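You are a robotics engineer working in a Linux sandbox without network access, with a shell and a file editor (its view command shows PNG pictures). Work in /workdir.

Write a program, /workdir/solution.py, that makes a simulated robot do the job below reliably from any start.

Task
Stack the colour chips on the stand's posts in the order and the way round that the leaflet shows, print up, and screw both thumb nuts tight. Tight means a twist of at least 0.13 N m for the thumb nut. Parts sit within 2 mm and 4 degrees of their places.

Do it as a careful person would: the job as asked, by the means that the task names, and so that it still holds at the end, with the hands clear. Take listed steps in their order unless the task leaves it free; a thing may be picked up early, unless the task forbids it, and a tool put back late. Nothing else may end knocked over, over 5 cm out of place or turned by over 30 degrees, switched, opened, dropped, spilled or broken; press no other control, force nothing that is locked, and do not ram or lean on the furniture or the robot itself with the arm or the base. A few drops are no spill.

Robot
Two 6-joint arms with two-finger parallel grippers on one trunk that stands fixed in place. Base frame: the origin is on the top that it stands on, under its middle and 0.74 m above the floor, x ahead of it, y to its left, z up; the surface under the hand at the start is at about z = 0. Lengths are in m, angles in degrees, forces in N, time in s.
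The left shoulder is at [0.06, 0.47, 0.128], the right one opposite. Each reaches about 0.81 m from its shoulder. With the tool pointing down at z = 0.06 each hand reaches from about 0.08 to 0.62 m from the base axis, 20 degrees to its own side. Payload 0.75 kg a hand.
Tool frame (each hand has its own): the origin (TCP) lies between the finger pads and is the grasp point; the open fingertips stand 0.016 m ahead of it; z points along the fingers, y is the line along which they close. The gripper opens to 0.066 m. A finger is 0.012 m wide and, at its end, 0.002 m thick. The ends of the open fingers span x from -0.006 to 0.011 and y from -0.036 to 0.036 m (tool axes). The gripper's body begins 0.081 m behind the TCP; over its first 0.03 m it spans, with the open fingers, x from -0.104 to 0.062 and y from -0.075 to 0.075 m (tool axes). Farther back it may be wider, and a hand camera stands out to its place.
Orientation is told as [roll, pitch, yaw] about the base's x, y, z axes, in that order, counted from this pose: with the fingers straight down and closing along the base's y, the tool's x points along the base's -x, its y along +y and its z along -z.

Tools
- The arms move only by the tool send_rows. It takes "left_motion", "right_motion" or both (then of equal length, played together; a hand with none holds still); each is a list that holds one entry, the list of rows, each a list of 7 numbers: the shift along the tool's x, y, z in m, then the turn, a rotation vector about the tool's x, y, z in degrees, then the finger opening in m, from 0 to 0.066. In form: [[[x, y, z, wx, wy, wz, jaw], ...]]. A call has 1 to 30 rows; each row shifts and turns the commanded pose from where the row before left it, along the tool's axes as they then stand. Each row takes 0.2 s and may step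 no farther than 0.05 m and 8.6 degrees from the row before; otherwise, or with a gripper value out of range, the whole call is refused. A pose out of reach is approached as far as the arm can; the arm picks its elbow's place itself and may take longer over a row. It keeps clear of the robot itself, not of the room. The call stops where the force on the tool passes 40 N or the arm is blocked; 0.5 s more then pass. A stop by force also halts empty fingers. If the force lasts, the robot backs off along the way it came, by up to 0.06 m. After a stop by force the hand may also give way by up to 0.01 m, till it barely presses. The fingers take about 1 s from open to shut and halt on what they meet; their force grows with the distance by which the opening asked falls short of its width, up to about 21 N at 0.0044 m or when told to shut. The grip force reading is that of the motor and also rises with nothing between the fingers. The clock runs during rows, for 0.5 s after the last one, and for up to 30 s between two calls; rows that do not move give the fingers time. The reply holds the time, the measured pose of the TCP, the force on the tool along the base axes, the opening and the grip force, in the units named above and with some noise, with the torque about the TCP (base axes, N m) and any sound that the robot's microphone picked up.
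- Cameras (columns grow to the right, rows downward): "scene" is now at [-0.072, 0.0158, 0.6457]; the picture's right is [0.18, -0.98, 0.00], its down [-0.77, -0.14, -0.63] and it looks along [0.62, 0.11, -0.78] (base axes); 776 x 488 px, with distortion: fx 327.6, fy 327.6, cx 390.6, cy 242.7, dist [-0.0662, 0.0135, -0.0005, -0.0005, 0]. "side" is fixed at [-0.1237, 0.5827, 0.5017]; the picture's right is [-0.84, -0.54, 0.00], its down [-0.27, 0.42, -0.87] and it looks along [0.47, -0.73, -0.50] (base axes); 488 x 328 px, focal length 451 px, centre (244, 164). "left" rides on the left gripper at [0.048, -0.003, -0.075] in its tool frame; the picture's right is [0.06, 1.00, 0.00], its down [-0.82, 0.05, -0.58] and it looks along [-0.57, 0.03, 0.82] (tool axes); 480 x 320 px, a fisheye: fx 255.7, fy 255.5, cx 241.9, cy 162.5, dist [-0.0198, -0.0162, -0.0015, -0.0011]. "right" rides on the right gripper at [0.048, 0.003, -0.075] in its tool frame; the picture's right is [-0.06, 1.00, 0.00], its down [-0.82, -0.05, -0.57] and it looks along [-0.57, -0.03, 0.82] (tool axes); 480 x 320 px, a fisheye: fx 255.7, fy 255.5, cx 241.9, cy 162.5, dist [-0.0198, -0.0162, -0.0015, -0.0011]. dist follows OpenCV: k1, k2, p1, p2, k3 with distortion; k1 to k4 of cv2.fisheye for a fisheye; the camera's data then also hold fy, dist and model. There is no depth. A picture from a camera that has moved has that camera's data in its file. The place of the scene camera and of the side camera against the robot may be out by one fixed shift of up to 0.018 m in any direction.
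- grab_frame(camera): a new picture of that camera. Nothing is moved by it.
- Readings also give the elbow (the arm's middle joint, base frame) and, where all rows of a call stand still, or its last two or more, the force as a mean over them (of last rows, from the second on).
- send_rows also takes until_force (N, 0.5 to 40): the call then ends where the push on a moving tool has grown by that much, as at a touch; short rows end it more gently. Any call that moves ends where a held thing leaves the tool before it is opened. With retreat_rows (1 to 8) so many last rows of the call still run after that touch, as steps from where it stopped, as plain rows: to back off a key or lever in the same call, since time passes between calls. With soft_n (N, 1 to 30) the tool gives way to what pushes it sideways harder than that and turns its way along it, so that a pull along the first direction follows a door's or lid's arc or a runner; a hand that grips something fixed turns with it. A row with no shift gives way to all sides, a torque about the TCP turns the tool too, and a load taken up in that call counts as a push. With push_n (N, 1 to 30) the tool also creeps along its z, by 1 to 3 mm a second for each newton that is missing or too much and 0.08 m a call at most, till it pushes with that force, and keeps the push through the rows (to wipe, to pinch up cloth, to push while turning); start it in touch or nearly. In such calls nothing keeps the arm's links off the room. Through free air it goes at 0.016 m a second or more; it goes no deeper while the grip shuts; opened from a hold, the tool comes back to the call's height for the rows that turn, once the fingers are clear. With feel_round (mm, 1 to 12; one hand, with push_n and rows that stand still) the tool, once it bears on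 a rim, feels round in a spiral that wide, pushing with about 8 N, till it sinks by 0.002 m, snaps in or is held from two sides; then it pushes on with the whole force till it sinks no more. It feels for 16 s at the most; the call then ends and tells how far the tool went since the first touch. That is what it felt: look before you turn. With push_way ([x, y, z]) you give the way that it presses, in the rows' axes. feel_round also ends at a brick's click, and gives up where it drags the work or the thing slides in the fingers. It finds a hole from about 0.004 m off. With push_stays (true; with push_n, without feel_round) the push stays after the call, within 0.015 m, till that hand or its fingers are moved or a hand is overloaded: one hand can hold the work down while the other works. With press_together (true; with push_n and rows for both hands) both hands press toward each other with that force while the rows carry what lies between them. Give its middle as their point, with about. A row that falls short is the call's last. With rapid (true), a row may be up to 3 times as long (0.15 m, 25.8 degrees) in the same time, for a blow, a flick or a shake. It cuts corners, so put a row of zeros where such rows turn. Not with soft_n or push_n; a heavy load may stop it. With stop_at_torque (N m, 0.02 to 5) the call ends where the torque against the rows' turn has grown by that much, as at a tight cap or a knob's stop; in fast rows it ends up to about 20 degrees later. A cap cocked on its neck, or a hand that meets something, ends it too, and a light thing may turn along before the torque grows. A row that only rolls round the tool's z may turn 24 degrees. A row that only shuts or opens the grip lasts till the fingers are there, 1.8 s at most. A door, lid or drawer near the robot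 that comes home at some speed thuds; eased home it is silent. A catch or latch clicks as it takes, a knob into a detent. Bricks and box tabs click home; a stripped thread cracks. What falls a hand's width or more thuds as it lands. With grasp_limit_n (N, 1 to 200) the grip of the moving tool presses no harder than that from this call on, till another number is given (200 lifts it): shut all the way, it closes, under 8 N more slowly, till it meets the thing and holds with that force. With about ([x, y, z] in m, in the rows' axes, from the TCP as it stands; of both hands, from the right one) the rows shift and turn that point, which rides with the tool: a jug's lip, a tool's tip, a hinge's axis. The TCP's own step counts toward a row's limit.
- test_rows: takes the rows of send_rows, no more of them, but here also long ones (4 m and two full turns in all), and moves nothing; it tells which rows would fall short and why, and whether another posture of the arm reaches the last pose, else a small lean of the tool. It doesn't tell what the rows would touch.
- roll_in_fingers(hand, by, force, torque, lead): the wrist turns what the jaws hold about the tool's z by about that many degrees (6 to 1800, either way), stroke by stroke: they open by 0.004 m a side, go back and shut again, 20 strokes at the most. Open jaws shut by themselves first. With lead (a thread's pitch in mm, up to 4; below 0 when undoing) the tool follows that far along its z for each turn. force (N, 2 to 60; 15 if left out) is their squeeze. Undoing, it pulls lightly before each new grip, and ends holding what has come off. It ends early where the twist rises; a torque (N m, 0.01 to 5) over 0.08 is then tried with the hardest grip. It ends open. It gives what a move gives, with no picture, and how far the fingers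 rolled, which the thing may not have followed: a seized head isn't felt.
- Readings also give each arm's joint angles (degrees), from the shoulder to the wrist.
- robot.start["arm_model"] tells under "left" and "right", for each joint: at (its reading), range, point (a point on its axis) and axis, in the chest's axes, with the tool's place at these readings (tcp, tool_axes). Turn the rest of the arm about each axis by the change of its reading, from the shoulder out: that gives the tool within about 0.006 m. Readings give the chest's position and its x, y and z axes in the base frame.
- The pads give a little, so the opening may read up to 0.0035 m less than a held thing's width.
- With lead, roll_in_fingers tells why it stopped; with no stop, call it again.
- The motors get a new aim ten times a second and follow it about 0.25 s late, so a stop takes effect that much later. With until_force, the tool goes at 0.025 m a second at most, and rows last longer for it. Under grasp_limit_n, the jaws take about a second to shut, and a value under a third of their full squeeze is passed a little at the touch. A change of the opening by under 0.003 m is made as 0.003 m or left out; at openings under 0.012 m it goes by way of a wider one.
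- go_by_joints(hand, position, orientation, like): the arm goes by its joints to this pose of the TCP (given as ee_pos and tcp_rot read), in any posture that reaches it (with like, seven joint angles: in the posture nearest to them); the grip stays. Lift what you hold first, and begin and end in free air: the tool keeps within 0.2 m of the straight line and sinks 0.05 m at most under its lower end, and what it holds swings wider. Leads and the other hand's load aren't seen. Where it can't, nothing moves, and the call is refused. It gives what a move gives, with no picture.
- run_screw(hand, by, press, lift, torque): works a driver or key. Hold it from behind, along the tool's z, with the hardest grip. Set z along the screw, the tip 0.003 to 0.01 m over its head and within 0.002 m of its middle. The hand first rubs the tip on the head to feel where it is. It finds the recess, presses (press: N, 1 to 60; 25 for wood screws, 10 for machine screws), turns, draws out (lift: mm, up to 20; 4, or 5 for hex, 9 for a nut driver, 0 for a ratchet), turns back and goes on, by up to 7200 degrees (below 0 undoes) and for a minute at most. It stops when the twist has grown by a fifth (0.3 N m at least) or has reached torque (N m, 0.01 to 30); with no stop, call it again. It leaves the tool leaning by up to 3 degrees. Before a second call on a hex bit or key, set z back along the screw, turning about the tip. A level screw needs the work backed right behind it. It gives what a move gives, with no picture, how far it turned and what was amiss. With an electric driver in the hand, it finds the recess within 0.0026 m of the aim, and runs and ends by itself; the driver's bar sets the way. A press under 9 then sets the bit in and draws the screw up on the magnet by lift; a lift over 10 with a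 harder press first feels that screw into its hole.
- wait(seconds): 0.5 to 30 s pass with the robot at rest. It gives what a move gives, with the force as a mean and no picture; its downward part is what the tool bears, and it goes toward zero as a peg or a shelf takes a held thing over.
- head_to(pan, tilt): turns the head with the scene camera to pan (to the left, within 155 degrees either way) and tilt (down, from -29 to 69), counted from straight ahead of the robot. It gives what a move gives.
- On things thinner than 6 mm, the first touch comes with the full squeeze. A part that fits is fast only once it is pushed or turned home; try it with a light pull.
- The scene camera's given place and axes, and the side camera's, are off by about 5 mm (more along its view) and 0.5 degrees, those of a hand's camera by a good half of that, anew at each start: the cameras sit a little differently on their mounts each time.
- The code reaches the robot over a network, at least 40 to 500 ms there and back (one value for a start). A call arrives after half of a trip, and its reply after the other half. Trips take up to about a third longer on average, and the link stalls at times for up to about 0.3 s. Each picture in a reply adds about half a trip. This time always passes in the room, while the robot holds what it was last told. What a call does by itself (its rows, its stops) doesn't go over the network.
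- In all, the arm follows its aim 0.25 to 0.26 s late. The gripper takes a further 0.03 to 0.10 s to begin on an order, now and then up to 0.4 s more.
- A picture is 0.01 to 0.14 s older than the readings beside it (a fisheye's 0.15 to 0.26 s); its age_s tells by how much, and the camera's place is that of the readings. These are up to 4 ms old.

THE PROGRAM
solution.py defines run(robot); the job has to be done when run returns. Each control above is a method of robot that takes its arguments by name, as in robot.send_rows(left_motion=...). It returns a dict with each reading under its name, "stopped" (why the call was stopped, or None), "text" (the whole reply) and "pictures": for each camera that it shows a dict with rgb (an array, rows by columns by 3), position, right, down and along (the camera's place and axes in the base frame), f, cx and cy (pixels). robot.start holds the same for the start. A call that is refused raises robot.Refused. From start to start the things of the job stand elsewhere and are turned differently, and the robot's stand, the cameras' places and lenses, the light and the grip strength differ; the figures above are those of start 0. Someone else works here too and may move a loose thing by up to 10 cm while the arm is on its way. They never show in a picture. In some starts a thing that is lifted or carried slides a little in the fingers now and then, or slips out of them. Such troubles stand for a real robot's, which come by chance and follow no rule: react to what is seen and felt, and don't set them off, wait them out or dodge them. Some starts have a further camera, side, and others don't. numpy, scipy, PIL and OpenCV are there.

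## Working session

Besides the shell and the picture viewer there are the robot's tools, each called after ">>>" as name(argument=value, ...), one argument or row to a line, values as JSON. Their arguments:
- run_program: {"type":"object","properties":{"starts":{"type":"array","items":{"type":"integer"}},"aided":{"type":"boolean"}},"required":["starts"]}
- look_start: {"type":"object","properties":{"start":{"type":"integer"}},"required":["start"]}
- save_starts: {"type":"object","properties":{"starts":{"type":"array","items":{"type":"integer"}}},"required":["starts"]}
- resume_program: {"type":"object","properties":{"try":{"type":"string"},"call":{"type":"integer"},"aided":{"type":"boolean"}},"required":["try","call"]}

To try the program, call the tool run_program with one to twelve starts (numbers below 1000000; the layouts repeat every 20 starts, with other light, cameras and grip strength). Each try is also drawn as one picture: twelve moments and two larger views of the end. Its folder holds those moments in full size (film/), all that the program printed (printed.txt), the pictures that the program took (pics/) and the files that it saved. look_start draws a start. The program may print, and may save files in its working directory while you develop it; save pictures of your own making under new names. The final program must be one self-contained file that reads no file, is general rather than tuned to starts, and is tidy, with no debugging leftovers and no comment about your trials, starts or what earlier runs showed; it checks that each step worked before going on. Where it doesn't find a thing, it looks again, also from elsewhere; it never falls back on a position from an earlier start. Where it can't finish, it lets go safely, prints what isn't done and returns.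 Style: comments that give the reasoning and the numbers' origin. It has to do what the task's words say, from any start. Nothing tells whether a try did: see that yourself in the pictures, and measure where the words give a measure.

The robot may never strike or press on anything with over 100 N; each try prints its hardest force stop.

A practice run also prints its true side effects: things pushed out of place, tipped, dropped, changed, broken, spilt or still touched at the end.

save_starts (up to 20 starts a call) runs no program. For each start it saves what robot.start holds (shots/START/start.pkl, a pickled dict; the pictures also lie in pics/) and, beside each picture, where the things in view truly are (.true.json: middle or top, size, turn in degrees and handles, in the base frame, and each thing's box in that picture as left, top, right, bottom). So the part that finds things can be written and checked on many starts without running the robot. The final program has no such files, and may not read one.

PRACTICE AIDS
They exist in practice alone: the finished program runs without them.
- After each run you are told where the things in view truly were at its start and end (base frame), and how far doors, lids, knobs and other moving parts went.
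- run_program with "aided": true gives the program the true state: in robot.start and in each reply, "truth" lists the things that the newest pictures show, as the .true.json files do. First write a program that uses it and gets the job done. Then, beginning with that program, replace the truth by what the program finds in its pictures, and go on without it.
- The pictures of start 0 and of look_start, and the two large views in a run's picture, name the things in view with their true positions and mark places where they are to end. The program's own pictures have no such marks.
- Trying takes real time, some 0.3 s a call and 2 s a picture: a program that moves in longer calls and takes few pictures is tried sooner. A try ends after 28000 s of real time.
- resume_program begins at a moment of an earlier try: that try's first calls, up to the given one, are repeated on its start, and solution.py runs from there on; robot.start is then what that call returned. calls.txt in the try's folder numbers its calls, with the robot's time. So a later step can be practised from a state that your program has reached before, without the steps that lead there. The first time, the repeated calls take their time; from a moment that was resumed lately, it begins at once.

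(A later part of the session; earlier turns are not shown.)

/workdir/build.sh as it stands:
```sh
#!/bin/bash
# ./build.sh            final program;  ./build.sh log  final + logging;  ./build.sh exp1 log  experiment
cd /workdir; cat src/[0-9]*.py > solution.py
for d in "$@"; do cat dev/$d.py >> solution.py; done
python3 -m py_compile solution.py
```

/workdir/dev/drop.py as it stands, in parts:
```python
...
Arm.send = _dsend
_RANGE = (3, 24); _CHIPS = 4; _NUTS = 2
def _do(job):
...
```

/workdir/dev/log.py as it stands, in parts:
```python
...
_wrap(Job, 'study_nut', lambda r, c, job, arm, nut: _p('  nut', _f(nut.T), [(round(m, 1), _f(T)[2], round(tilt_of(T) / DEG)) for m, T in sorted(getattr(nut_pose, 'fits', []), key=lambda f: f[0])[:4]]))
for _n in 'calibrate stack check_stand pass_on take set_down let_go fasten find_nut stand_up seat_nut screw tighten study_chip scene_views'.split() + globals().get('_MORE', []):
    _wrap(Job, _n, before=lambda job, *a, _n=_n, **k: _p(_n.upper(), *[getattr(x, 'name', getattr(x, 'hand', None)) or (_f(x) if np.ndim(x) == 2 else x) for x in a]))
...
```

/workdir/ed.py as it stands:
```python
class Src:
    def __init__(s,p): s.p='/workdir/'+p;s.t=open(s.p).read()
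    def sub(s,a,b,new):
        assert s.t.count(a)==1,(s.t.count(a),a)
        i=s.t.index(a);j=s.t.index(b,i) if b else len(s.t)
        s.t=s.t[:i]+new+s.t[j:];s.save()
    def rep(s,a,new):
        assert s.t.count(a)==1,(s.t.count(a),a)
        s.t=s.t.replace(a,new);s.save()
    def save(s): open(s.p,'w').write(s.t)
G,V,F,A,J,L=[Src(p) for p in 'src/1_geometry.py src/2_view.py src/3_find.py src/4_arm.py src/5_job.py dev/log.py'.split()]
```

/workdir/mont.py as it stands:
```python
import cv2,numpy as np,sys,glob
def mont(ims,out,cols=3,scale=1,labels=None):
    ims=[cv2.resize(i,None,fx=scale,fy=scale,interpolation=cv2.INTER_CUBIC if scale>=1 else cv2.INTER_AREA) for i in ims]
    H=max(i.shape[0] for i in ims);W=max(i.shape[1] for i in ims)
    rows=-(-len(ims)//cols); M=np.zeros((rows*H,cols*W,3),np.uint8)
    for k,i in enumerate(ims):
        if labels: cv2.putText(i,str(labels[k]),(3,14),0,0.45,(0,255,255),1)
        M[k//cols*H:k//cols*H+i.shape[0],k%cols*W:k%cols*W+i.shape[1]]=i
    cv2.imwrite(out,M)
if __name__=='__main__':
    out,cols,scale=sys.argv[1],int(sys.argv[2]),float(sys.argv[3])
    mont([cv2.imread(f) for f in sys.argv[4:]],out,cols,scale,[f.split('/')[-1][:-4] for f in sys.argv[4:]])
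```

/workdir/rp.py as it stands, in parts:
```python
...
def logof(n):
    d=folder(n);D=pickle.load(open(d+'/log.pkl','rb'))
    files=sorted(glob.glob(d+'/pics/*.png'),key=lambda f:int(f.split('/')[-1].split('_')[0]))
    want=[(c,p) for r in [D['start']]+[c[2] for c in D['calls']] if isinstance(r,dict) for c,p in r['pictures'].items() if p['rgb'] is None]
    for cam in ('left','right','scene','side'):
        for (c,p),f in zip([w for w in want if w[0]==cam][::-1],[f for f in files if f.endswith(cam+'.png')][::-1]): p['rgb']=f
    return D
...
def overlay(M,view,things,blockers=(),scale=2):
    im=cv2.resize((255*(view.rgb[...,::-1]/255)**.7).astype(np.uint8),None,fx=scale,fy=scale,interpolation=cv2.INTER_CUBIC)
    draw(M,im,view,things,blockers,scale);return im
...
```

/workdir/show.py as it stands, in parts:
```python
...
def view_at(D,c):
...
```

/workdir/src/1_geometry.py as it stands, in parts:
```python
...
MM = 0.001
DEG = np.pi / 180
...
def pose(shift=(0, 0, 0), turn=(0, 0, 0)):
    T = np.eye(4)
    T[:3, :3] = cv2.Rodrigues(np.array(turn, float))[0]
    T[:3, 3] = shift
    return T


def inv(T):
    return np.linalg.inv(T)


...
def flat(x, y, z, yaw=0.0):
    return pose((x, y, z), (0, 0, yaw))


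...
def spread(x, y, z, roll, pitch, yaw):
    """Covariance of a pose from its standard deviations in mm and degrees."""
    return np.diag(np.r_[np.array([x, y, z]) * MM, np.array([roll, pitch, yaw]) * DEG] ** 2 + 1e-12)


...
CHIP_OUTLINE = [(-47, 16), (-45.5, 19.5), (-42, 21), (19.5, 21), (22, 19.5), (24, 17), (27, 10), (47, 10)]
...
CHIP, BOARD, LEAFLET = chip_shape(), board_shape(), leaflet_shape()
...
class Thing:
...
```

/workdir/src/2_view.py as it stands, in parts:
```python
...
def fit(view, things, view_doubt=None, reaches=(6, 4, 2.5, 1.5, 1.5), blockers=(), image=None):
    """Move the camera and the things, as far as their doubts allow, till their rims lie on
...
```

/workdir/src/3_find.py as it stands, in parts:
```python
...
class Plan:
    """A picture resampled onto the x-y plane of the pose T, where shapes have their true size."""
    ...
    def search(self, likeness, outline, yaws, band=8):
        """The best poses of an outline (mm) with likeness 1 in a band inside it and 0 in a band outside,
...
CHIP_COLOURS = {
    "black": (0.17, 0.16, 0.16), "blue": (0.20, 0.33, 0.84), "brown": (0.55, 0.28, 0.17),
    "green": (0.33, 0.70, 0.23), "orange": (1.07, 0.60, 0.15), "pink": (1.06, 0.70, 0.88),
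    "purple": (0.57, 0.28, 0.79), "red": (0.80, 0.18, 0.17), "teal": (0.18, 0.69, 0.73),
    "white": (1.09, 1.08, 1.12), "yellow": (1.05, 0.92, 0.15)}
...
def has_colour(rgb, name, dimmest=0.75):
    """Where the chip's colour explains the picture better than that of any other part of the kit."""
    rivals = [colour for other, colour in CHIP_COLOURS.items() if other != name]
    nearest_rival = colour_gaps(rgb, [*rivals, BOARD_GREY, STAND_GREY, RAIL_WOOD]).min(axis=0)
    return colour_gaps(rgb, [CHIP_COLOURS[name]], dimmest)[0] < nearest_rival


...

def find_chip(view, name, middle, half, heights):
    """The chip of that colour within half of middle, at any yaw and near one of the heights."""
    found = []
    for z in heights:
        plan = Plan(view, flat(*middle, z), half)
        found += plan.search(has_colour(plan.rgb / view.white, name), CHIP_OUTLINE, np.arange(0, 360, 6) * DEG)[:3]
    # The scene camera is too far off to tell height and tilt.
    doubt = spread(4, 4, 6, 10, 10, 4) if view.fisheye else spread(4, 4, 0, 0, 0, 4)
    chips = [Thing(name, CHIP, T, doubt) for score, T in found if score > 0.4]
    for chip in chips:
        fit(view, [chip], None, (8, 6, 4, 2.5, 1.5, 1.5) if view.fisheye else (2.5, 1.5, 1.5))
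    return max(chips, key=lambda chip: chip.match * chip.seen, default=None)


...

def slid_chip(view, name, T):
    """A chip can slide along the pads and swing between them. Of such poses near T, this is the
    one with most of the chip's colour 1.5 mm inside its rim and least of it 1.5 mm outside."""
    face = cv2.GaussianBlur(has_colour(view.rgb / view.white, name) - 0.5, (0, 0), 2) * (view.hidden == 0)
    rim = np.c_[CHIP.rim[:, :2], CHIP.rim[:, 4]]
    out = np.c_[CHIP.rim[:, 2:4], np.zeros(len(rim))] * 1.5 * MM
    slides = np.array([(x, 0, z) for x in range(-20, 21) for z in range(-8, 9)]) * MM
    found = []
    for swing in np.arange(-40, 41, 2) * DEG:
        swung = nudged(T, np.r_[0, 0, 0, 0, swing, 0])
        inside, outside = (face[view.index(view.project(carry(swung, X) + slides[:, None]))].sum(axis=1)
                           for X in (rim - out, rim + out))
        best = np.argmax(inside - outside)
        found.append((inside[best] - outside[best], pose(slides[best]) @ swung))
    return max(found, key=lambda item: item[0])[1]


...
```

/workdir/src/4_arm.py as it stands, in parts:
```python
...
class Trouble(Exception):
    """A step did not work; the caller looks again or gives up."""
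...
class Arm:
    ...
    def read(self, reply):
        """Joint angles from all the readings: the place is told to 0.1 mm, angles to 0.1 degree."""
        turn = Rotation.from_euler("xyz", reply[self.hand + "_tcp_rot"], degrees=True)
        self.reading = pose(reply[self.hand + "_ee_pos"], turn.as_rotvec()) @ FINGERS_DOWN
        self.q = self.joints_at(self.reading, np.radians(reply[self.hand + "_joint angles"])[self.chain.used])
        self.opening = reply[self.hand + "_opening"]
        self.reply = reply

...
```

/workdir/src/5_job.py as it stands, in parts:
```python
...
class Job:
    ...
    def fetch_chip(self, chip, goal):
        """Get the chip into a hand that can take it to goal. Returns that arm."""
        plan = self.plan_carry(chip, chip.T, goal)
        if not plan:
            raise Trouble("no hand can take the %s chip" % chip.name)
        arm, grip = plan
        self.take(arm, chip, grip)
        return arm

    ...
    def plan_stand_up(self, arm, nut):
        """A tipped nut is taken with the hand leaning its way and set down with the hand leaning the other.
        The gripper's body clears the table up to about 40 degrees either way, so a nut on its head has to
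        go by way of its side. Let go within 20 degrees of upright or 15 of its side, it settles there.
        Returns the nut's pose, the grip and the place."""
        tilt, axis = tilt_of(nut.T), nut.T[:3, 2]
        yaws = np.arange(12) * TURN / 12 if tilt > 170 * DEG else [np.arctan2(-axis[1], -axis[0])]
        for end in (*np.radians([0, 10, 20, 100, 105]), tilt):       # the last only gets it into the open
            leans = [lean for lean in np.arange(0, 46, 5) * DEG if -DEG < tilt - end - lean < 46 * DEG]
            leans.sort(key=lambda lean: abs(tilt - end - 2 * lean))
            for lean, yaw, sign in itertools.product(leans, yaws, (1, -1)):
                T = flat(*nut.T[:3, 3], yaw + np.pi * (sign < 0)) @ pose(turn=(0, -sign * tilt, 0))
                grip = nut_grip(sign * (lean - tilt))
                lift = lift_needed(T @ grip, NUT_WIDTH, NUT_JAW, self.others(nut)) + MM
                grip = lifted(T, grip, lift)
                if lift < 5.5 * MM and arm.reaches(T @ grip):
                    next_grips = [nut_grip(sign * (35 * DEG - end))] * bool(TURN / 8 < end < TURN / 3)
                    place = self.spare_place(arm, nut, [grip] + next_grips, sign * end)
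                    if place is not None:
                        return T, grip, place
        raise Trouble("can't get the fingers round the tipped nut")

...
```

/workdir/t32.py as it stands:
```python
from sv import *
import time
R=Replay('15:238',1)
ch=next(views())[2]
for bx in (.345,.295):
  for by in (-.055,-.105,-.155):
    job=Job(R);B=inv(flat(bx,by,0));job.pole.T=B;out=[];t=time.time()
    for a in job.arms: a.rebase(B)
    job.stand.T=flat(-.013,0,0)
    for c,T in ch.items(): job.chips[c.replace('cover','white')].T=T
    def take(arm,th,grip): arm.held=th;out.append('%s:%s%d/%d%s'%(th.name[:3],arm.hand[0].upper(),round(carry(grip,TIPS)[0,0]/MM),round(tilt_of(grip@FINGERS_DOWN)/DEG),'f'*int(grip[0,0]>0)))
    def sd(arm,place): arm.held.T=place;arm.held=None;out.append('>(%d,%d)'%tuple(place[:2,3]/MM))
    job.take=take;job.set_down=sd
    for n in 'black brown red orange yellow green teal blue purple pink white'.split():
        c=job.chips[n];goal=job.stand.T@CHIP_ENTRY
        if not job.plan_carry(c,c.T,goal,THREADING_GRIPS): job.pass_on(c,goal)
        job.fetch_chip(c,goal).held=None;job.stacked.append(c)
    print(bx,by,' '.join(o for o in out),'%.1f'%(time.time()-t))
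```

View /workdir/v/s.png

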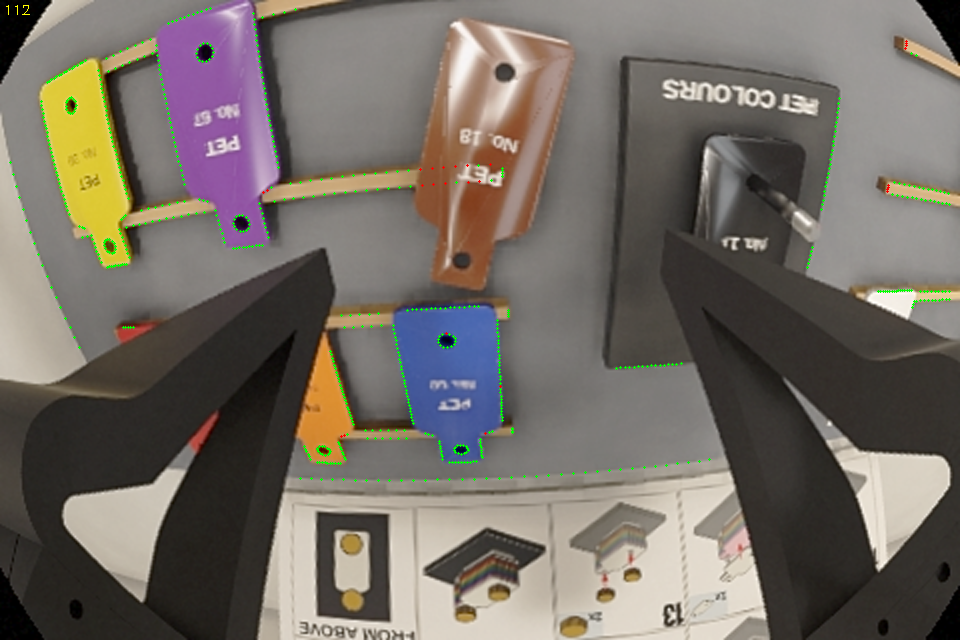

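```bash
cd /workdir; cat sv.py; ls runs/018_start0 | head; cat > t43.py <<'E'
from show import *
import re,time
f=lambda T:np.r_[T[:3,3]/MM,Rotation.from_matrix(T[:3,:3]).as_euler('xyz',degrees=True)].round(1)
def cases(run):
    for d in sorted(glob.glob('runs/%03d_*'%run)):
        s=d.split('start')[1];L=open(d+'/printed.txt').read().split('\n')
        for i,l in enumerate(L):
            if 'STUDY_CHIP' in l and 'look' in L[i+1]: yield '%d:%s'%(run,s),int(L[i+1].split()[0]),l.split()[3]
if __name__=='__main__':
  for run,c,n in cases(18):
    D=logof(run);v,th,_=view_at(D,c);mid=(v.T@inv(v.mount))[:2,3]
    t=time.time();ch=find_chip(v,n,mid,(.14,.14),(0.005,0.02,0.035,0.055,0.075))
    print(run,c,n,*( (f(ch.T),ch.seen,'%.2f'%ch.match) if ch else ()),'%.1fs'%(time.time()-t))
E
python3 t43.py
```

```text
from rp import *
from mont import mont
import json,os
M=load();globals().update(M)
def shots():
    for d in sorted(glob.glob('shots/*'),key=lambda d:int(d[6:])):
        st=pickle.load(open(d+'/start.pkl','rb'))
        tr=[]
        for f in sorted(glob.glob(d+'/pics/*.true.json')):
            for t in json.load(open(f))['things']:
                if not any(t['name']==u['name'] and t['centre']==u['centre'] for u in tr): tr.append(t)
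        yield int(d[6:]),st,tr
def u8(x): return (255*(np.clip(x,0,255)/255)**.7).astype(np.uint8)[...,::-1].copy()
def views():
    for n,vs,ch,nu in pickle.load(open('views.pkl','rb')):
        o={}
        for k,d in vs.items():
            w=View.__new__(View);w.__dict__=d;w.rgb=w.rgb.astype(np.float32);o[k]=w
        yield n,o,ch,nu
        for w in o.values(): w.rgb=None
calls.txt
film
film.png
log.pkl
pics
printed.txt
solution.py
18:0 50 black [ 62.1 186.6  17.8   1.7  -1.7   0.4] 136 0.84 0.5s
18:0 112 brown [-30.4 -92.1  -3.3  -9.3 -14.2 -15.3] 136 0.48 0.5s
18:12 27 black [ 62.8 103.3  21.1   0.4  -0.7   7.9] 136 0.88 0.5s
18:12 64 brown [-10.2  -0.5  76.7  -0.3   1.2  -0.6] 136 0.88 0.5s
18:12 102 red [  61.9 -254.3   19.5   -0.     0.6   -0.2] 136 0.96 0.5s
18:12 136 orange [-64.9 110.1  19.5  -0.4   0.5  -0.3] 136 0.99 0.5s
18:2 49 black [ 11.2 156.   18.2   0.    3.4   0.4] 136 0.74 0.5s
18:2 100 brown [ -63.6 -112.5   13.4   -5.1   -4.4    0.7] 136 0.81 0.5s
18:2 133 red [  63.2 -255.4   19.7    0.2    1.3   -2.2] 136 0.99 0.5s
18:2 171 orange [  61.1 -181.8   20.2    0.3    1.2    0.3] 136 0.99 0.5s
18:7 79 brown [-26.  -77.   21.7   6.4  -0.6 -24.4] 127 0.98 0.5s
18:7 117 red [  53.6 -234.8   19.3   -0.5    0.    -3.2] 120 1.00 0.5s
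18:7 153 orange [ -7.4 -62.4  18.1  18.5   0.6   4.9] 124 1.00 0.5s
18:8 49 black [  9.8 158.   18.6  -2.4   3.1   0.5] 136 0.91 0.5s
18:8 108 brown [-14.5 -61.1  17.8  17.9   3.   -9.2] 109 0.99 0.5s
18:9 52 black [-65.3 103.7  16.   -1.8  -0.8   1. ] 136 0.76 0.5s
18:9 86 brown [ -63.7 -111.3   17.8    1.1    1.7   -1.2] 136 0.92 0.5s
18:9 119 red [  62.1 -256.3   19.1    0.1    0.7   -1.9] 136 0.98 0.5s
18:9 153 orange [  61.9 -186.1   19.2    0.     0.4   -0.8] 136 1.00 0.5s
```

```bash
cd /workdir; cat > t44.py <<'E'
from t43 import *
def matt(view,name):
    if np.ptp(CHIP_COLOURS[name]) > 0.2: return 2 * view.rgb - 1.6 * view.rgb.mean(axis=2, keepdims=True)
    return view.rgb
def fc(view, name, middle, half, heights,mode):
    found = []
    for z in heights:
        plan = Plan(view, flat(*middle, z), half)
        found += plan.search(has_colour(plan.rgb / view.white, name), CHIP_OUTLINE, np.arange(0, 360, 6) * DEG)[:3 if mode&1==0 else 2]
    doubt = spread(4, 4, 6, 10, 10, 4)
    tilts=[(0,0,0)]+([(15,0,0),(-15,0,0),(0,12,0),(0,-12,0)] if mode&1 else [])
    chips = [Thing(name, CHIP, T@pose(turn=np.radians(t)), doubt) for score, T in found if score > 0.4 for t in tilts]
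    for chip in chips:
        fit(view, [chip], None, (8, 6, 4, 2.5),image=matt(view,name) if mode&2 else None)
        fit(view, [chip], None, (2.5,1.5,1.5))
    return max(chips, key=lambda chip: chip.match * chip.seen, default=None)
for run,c,n in cases(18):
    D=logof(run);v,th,_=view_at(D,c);mid=(v.T@inv(v.mount))[:2,3];o=[]
    for mode in (0,1,2,3):
        ch=fc(v,n,mid,(.14,.14),(0.005,0.02,0.035,0.055,0.075),mode);o+=[f(ch.T)[2:5],'%.2f'%ch.match]
    print(run,c,n,*o)
E
python3 t44.py
```

```text
18:0 50 black [17.9  1.9 -1.7] 0.84 [17.9  1.9 -1.7] 0.84 [17.9  1.9 -1.7] 0.84 [17.9  1.9 -1.7] 0.84
18:0 112 brown [ -3.4  -9.7 -14.9] 0.48 [  2.    5.2 -32.1] 0.57 [  1.9   6.1 -29.4] 0.57 [  1.9   6.1 -29.4] 0.57
18:12 27 black [21.3  0.8 -0.6] 0.88 [21.2  0.6 -0.6] 0.88 [21.3  0.8 -0.6] 0.88 [21.2  0.6 -0.6] 0.88
18:12 64 brown [76.7 -0.3  1.2] 0.88 [76.7 -0.3  1.2] 0.89 [77.  -0.7  0.3] 0.88 [77.  -0.7  0.3] 0.88
18:12 102 red [19.6  0.1  0.6] 0.95 [19.6  0.1  0.6] 0.95 [19.6 -0.1  0.6] 0.96 [19.5 -0.   0.6] 0.96
18:12 136 orange [19.5 -0.4  0.5] 0.99 [19.5 -0.4  0.5] 0.99 [19.6 -0.5  0.6] 0.99 [19.6 -0.5  0.6] 0.99
18:2 49 black [18.3 -0.2  3.4] 0.75 [18.3 -0.4  3.4] 0.75 [18.3 -0.2  3.4] 0.75 [18.3 -0.4  3.4] 0.75
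18:2 100 brown [13.6 -5.7 -4.3] 0.82 [13.6 -5.7 -4.3] 0.82 [17.8  0.7  1.1] 0.89 [17.8  0.7  1.1] 0.89
18:2 133 red [19.7  0.3  1.4] 0.99 [19.7  0.3  1.4] 0.99 [19.7  0.3  1.4] 0.99 [19.7  0.3  1.4] 0.99
18:2 171 orange [20.2  0.2  1.2] 0.99 [20.2  0.2  1.2] 0.99 [20.3  0.4  1.3] 0.99 [20.3  0.4  1.3] 0.99
18:7 79 brown [21.8  6.8 -0.5] 0.98 [21.7  6.6 -0.5] 0.98 [21.7  6.7 -0.6] 0.98 [21.8  6.6 -0.5] 0.98
18:7 117 red [19.5 -0.7  0.2] 1.00 [19.5 -0.7  0.2] 1.00 [19.4 -0.5  0.2] 1.00 [19.4 -0.5  0.2] 1.00
18:7 153 orange [18.3 18.7  0.8] 1.00 [18.3 18.7  0.8] 1.00 [18.3 18.7  0.8] 1.00 [18.3 18.7  0.8] 1.00
18:8 49 black [18.6 -2.5  3.1] 0.92 [18.6 -2.5  3.1] 0.92 [18.6 -2.5  3.1] 0.92 [18.6 -2.5  3.1] 0.92
18:8 108 brown [18.  18.1  3.2] 0.99 [18.  18.1  3.2] 0.99 [18.  18.1  3.2] 0.99 [18.  18.1  3.2] 0.99
18:9 52 black [16.5 -0.4 -0.2] 0.74 [16.4 -0.6 -0.2] 0.75 [16.5 -0.4 -0.2] 0.74 [16.4 -0.6 -0.2] 0.75
18:9 86 brown [17.9  1.4  1.9] 0.92 [17.9  1.4  1.8] 0.92 [18.8  1.5  0.4] 0.99 [18.8  1.5  0.4] 0.99
18:9 119 red [19.1  0.2  0.8] 0.98 [19.1  0.2  0.7] 0.99 [19.1  0.2  0.7] 0.98 [19.1  0.2  0.7] 0.99
18:9 153 orange [19.3  0.1  0.4] 1.00 [19.3  0.1  0.4] 1.00 [19.2  0.1  0.4] 1.00 [19.2  0.1  0.4] 1.00
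```

```bash
cd /workdir; cat > t45.py <<'E'
from t43 import *
D=logof('18:0');v,th,_=view_at(D,112);mid=(v.T@inv(v.mount))[:2,3];n='brown'
def matt(view,name):
    if np.ptp(CHIP_COLOURS[name]) > 0.2: return 2 * view.rgb - 1.6 * view.rgb.mean(axis=2, keepdims=True)
    return view.rgb
ims=[]
for z in (0.005,0.02,0.035):
    plan = Plan(v, flat(*mid, z), (.14,.14))
    for s,T in plan.search(has_colour(plan.rgb / v.white, n), CHIP_OUTLINE, np.arange(0, 360, 6) * DEG)[:3]:
        ch=Thing(n,CHIP,T,spread(4, 4, 6, 10, 10, 4));fit(v,[ch],None,(12,10,8,6,4,2.5),image=matt(v,n));fit(v,[ch],None,(2.5,1.5,1.5))
        print(z,'%.2f'%s,f(T),f(ch.T),'%.2f'%ch.match)
    ims.append(overlay(M,v,[Thing(n,CHIP,T)],scale=3)[:480,540:940]);ims.append(overlay(M,v,[ch],scale=3)[:480,540:940])
ims.append(cv2.resize(np.dstack([has_colour(v.rgb/v.white,n)*255]*3).astype(np.uint8),None,fx=3,fy=3)[:480,540:940])
ims.append(cv2.resize(u8(matt(v,n)),None,fx=3,fy=3)[:480,540:940])
mont(ims,'v/s.png',4,1,['']*8)
E
python3 t45.py
```

```text
0.005 0.41 [-31.9 -94.8   5.    0.    0.  -18. ] [-42.2 -93.1  18.1   2.6  -8.7 -15.9] 0.91
0.005 0.39 [-31.9 -94.8   5.    0.    0.  -12. ] [-42.2 -93.1  18.2   2.5  -8.7 -15.9] 0.91
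0.005 0.34 [-11.9 -96.8   5.    0.    0.   -6. ] [ -2.9 -93.4  -7.1 -39.3  12.6 -19. ] 0.43
0.02 0.39 [-39.9 -92.8  20.    0.    0.  -18. ] [-42.2 -93.1  18.2   2.7  -8.7 -15.9] 0.91
0.02 0.36 [-39.9 -94.8  20.    0.    0.  -12. ] [-42.2 -93.1  18.2   2.4  -8.7 -15.9] 0.93
0.02 0.33 [-39.9 -90.8  20.    0.    0.  -24. ] [-42.2 -93.1  18.2   2.5  -8.6 -15.9] 0.91
0.035 0.27 [-49.9 -92.8  35.    0.    0.  -18. ] [-42.2 -93.1  18.2   2.3  -8.7 -15.8] 0.90
0.035 0.27 [-47.9 -88.8  35.    0.    0.  -24. ] [-42.2 -93.1  18.1   2.9  -8.7 -15.8] 0.90
0.035 0.26 [-49.9 -92.8  35.    0.    0.  -12. ] [-42.2 -93.1  18.1   2.4  -8.7 -15.9] 0.91
```

View /workdir/v/s.png

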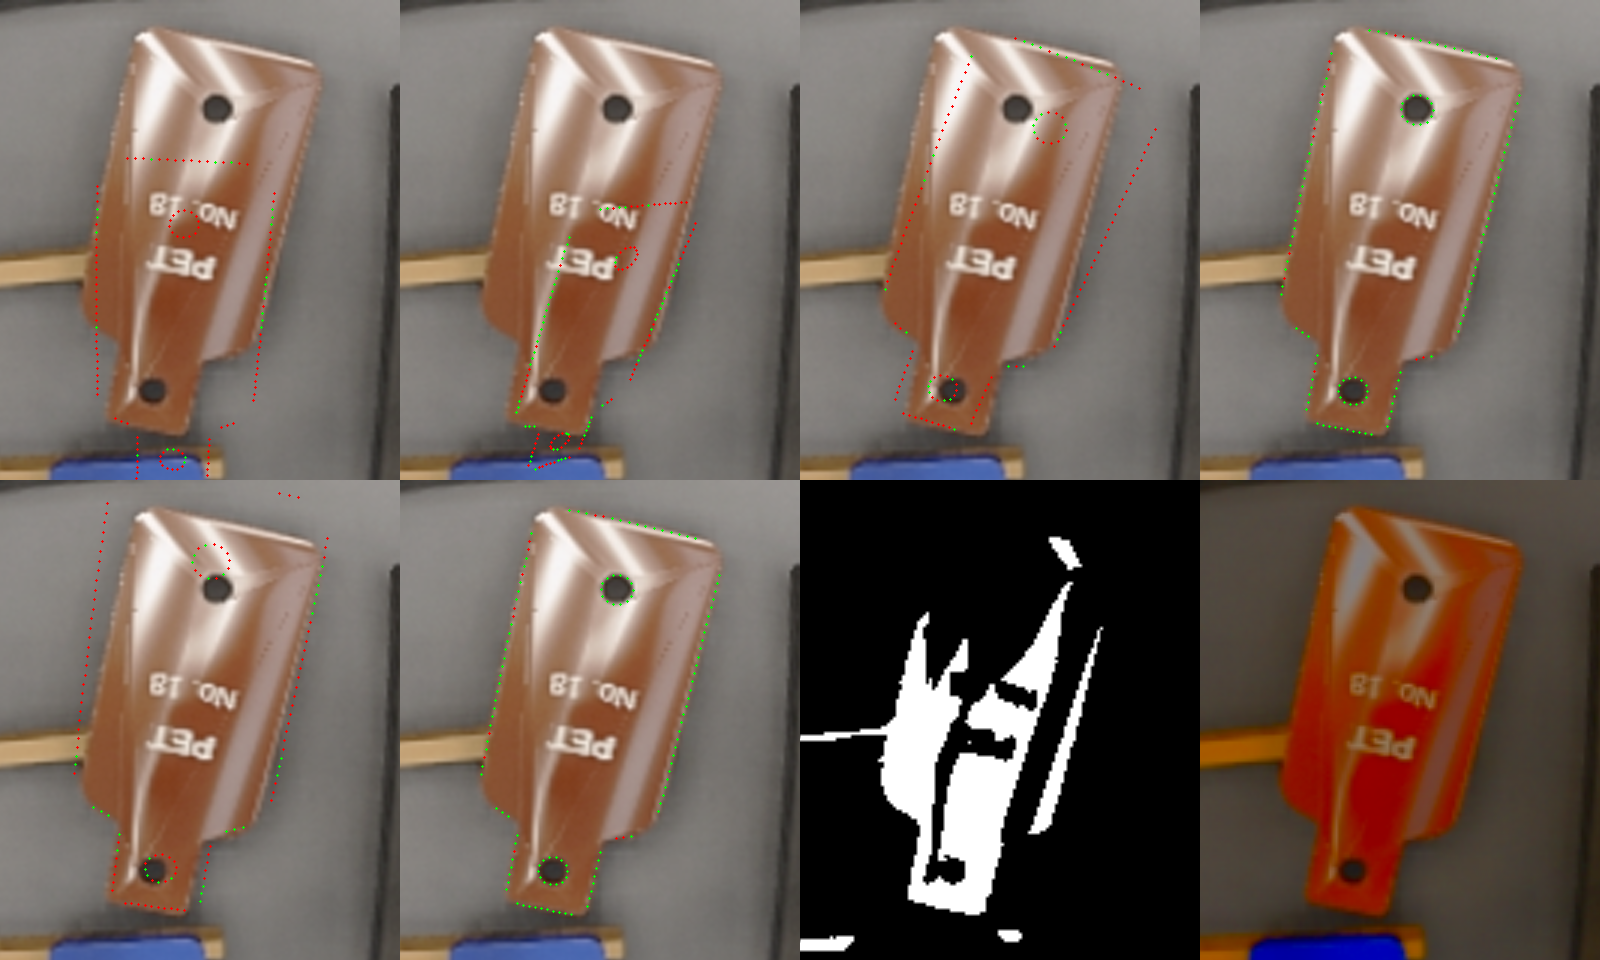

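```bash
cd /workdir; cat > e.py <<'E'
from ed import *
F.sub('def find_chip(view, name, middle, half, heights):','def slid_chip', '''def without_gloss(view, name):
    """Gloss is white, so a coloured chip's rim shows best with white muted."""
    if np.ptp(CHIP_COLOURS[name]) < 0.2:
        return view.rgb
    return 2 * view.rgb - 1.6 * view.rgb.mean(axis=2, keepdims=True)


def find_chip(view, name, middle, half, heights):
    """The chip of that colour within half of middle, at any yaw and near one of the heights."""
    found = []
    for z in heights:
        plan = Plan(view, flat(*middle, z), half)
        found += plan.search(has_colour(plan.rgb / view.white, name), CHIP_OUTLINE, np.arange(0, 360, 6) * DEG)[:3]
    # Only a hand's camera is near enough to tell height and tilt, and to bear out a half-seen chip.
    least, doubt = (0.25, spread(4, 4, 6, 10, 10, 4)) if view.fisheye else (0.4, spread(4, 4, 0, 0, 0, 4))
    chips = [Thing(name, CHIP, T, doubt) for score, T in found if score > least]
    for chip in chips:
        if view.fisheye:
            fit(view, [chip], None, (12, 10, 8, 6, 4, 2.5), image=without_gloss(view, name))
        fit(view, [chip], None, (2.5, 1.5, 1.5))
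    return max(chips, key=lambda chip: chip.match * chip.seen, default=None)


def fit_held_chip(view, chip):
    """Where the chip sits in the fingers (all in tool axes). Tells whether it matched."""
    before, tries = chip.T, []
    chip.doubt = spread(2, 0.7, 1.5, 2, 3, 1.5)
    for slid in (False, True):
        chip.T = slid_chip(view, chip.name, before) if slid else before
        fit(view, [chip], None, (5, 4, 2.5, 1.5, 1.5), image=without_gloss(view, chip.name))
        tries.append((chip.match, chip.T))
    chip.match, T = max(tries, key=lambda item: item[0])
    chip.T = T if chip.match > 0.5 else before
    return chip.match > 0.5


''')
J.rep('''        if not plan:
            raise Trouble("no hand can take the %s chip" % chip.name)''','''        if not plan:
            chip.T = None                        # so that it gets a fresh and close look
            raise Trouble("no hand can take the %s chip" % chip.name)''')
E
python3 e.py; python3 t43.py; python3 t32.py
```

```text
18:0 50 black [ 62.1 186.6  17.8   1.9  -1.7   0.4] 136 0.84 0.6s
18:0 112 brown [-42.2 -93.1  18.2   2.4  -8.7 -15.9] 136 0.93 0.6s
18:12 27 black [ 62.8 103.3  21.2   0.7  -0.6   8. ] 136 0.88 0.6s
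18:12 64 brown [-11.   -0.4  77.   -0.8   0.3  -0.6] 136 0.88 0.7s
18:12 102 red [  61.9 -254.3   19.6   -0.1    0.6   -0.2] 136 0.96 0.7s
18:12 136 orange [-64.9 110.1  19.5  -0.3   0.5  -0.3] 136 0.99 0.7s
18:2 49 black [ 11.2 156.   18.3  -0.6   3.5   0.4] 136 0.75 0.6s
18:2 100 brown [ -63.7 -112.1   17.8    0.7    1.2    0.1] 136 0.89 0.7s
18:2 133 red [  63.2 -255.4   19.7    0.3    1.4   -2.2] 136 0.99 0.7s
18:2 171 orange [  61.1 -181.8   20.3    0.4    1.2    0.3] 136 0.99 0.7s
18:7 79 brown [-26.  -77.   21.7   6.7  -0.6 -24.4] 127 0.98 0.7s
18:7 117 red [  53.6 -234.8   19.5   -0.5    0.2   -3.2] 120 1.00 0.7s
18:7 153 orange [ -7.5 -62.4  18.3  18.7   0.8   4.9] 124 1.00 0.7s
18:8 49 black [  9.8 158.   18.6  -2.5   3.    0.5] 136 0.91 0.6s
18:8 108 brown [-14.5 -61.   18.   18.1   3.3  -9.3] 110 0.99 0.7s
18:9 52 black [-65.3 103.7  16.4  -0.5  -0.2   0.9] 136 0.75 0.6s
18:9 86 brown [ -64.8 -111.2   18.8    1.6    0.4   -1.1] 136 0.99 0.7s
18:9 119 red [  62.1 -256.2   19.1   -0.     0.7   -1.9] 136 0.99 0.7s
18:9 153 orange [  61.9 -186.1   19.3    0.2    0.4   -0.8] 136 1.00 0.7s
0.345 -0.055 ora:R0/12 >(63,-186) bla:L0/0 >(-65,112) bla:R0/12 bro:R0/0 red:R0/0 ora:R0/0 yel:R0/0 gre:L0/0 >(-65,112) gre:R0/12 tea:L0/0 >(-65,112) tea:R0/12 blu:R0/0 pur:R0/0 pin:L0/0 >(-65,112) pin:R0/12 whi:L0/0 >(-65,112) whi:R0/12 6.0
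0.345 -0.105 ora:R0/0 >(63,-186) bla:L0/0 >(-65,112) bla:R0/0 bro:R0/0 red:R0/0 ora:R0/0 yel:R0/0 gre:L0/0 >(-65,112) gre:R0/0 tea:R-30/20 >(-65,-112) tea:R0/0 blu:R0/0 pur:R0/0 pin:L0/0 >(-65,112) pin:R0/0 whi:R-15/12 5.5
0.345 -0.155 bla:R-15/20 >(63,-186) bla:R0/0 bro:R0/0 red:R0/0 ora:R0/0 yel:R0/0 gre:L0/0 >(-65,112) gre:R0/0 tea:R0/0 blu:R0/0 pur:R0/0 pin:L0/0 >(-65,112) pin:R0/0 whi:R0/0 3.2
0.295 -0.055 bla:L0/12 bro:R0/0 red:R0/0 ora:R0/0 yel:R0/0 gre:L0/12 tea:L0/12 blu:R0/0 pur:R0/0 pin:L0/12 whi:L0/12 0.7
0.295 -0.105 ora:R0/0 >(63,-186) bla:L0/0 >(-65,112) bla:R0/0 bro:R0/0 red:R0/0 ora:R0/0 yel:R0/0 gre:L0/0 >(-65,112) gre:R0/0 tea:R-15/12 blu:R0/0 pur:R0/0 pin:L0/0 >(-65,112) pin:R0/0 whi:R0/12 4.3
0.295 -0.155 bla:R0/12 bro:R0/0 red:R0/0 ora:R0/0 yel:R0/0 gre:L0/0 >(-65,112) gre:R0/0 tea:R0/0 blu:R0/0 pur:R0/0 pin:L0/0 >(-65,112) pin:R0/0 whi:R0/0 2.3
```

```bash
cd /workdir; cat > e.py <<'E'
from ed import *
J.rep('''        for end in (*np.radians([0, 10, 20, 100, 105]), tilt):       # the last only gets it into the open''',
'''        ends = max(tilt - 80 * DEG, 0) + np.radians([0, 5, 10])
        for end in (*ends, tilt):                # the last only gets it into the open''')
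J.rep("Let go within 20 degrees of upright or 15 of its side, it settles there.","Let go within 20 degrees of upright or of its side, it settles there.")
L.rep("find_nut stand_up seat_nut","find_nut plan_stand_up seat_nut")
E
python3 e.py; python3 t42.py; sed -i 's/_RANGE = (3, 24); _CHIPS = 4; _NUTS = 2/_RANGE = (6, 20); _CHIPS = 2; _NUTS = 2/' dev/drop.py; ./build.sh drop log
```

```text
18:0 [-30.6 -92.9  -3.8  -2.8 -14.9 -16.7]
[(17.5, 17.5), (19.6, 19.6), (26.0, 26.0), (26.1, 26.1), (27.2, 27.2)] False
18:7 [ -7.4 -62.4  18.1  18.5   1.4   4.8]
[(6.6, 3.7), (6.6, 3.7), (6.6, 3.7), (6.6, 3.7), (6.7, 3.9)] True
18:8 [-15.  -61.4  19.   19.7   1.8  -9.3]
[(4.6, 1.7), (4.7, 1.7), (5.4, 2.4), (5.7, 2.7), (6.4, 3.4)] True
18:2 -0.19 0.03 180 0 [(40, 40, 100), (40, 40, 10)] 0s
18:2 -0.19 0.03 90 0 [(35, 45, 10)] 0s
18:2 -0.19 0.03 90 90 [(45, 35, 10)] 0s
18:2 -0.19 0.03 90 180 [(40, 40, 10)] 0s
18:2 -0.19 0.03 90 270 [(40, 40, 10)] 0s
18:2 -0.19 0.03 35 0 [(15, 20, 0)] 0s
18:2 -0.19 0.03 35 90 [(15, 20, 0)] 0s
18:2 -0.19 0.03 35 180 [(15, 20, 0)] 0s
18:2 -0.19 0.03 35 270 [(15, 20, 0)] 0s
18:7 -0.18 -0.07 180 0 [(40, 40, 100), (40, 40, 10)] 0s
18:7 -0.18 -0.07 90 0 [(40, 40, 10)] 0s
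18:7 -0.18 -0.07 90 90 [(25, 45, 20)] 0s
18:7 -0.18 -0.07 90 180 [(40, 40, 10)] 0s
18:7 -0.18 -0.07 90 270 [(40, 40, 10)] 0s
18:7 -0.18 -0.07 35 0 [(15, 20, 0)] 0s
18:7 -0.18 -0.07 35 90 [(15, 20, 0)] 0s
18:7 -0.18 -0.07 35 180 [(15, 20, 0)] 0s
18:7 -0.18 -0.07 35 270 [(15, 20, 0)] 0s
18:12 -0.11 -0.07 180 0 [(40, 40, 100), (40, 40, 10)] 0s
18:12 -0.11 -0.07 90 0 [(40, 40, 10)] 0s
18:12 -0.11 -0.07 90 90 [(40, 40, 10)] 0s
18:12 -0.11 -0.07 90 180 [(35, 45, 10)] 0s
18:12 -0.11 -0.07 90 270 [(40, 40, 10)] 0s
18:12 -0.11 -0.07 35 0 [(15, 20, 0)] 0s
18:12 -0.11 -0.07 35 90 [(15, 20, 0)] 0s
18:12 -0.11 -0.07 35 180 [(15, 20, 0)] 0s
18:12 -0.11 -0.07 35 270 [(15, 20, 0)] 0s
```

```bash
cd /workdir; ls runs | tail -8; grep -n "_RANGE = " solution.py; grep -n "ends = max" solution.py; grep -n "def without_gloss" solution.py
```

```text
017_start818
017_start839
018_start0
018_start12
018_start2
018_start7
018_start8
018_start9
1738:_RANGE = (6, 20); _CHIPS = 2; _NUTS = 2
1526:        ends = max(tilt - 80 * DEG, 0) + np.radians([0, 5, 10])
553:def without_gloss(view, name):
```

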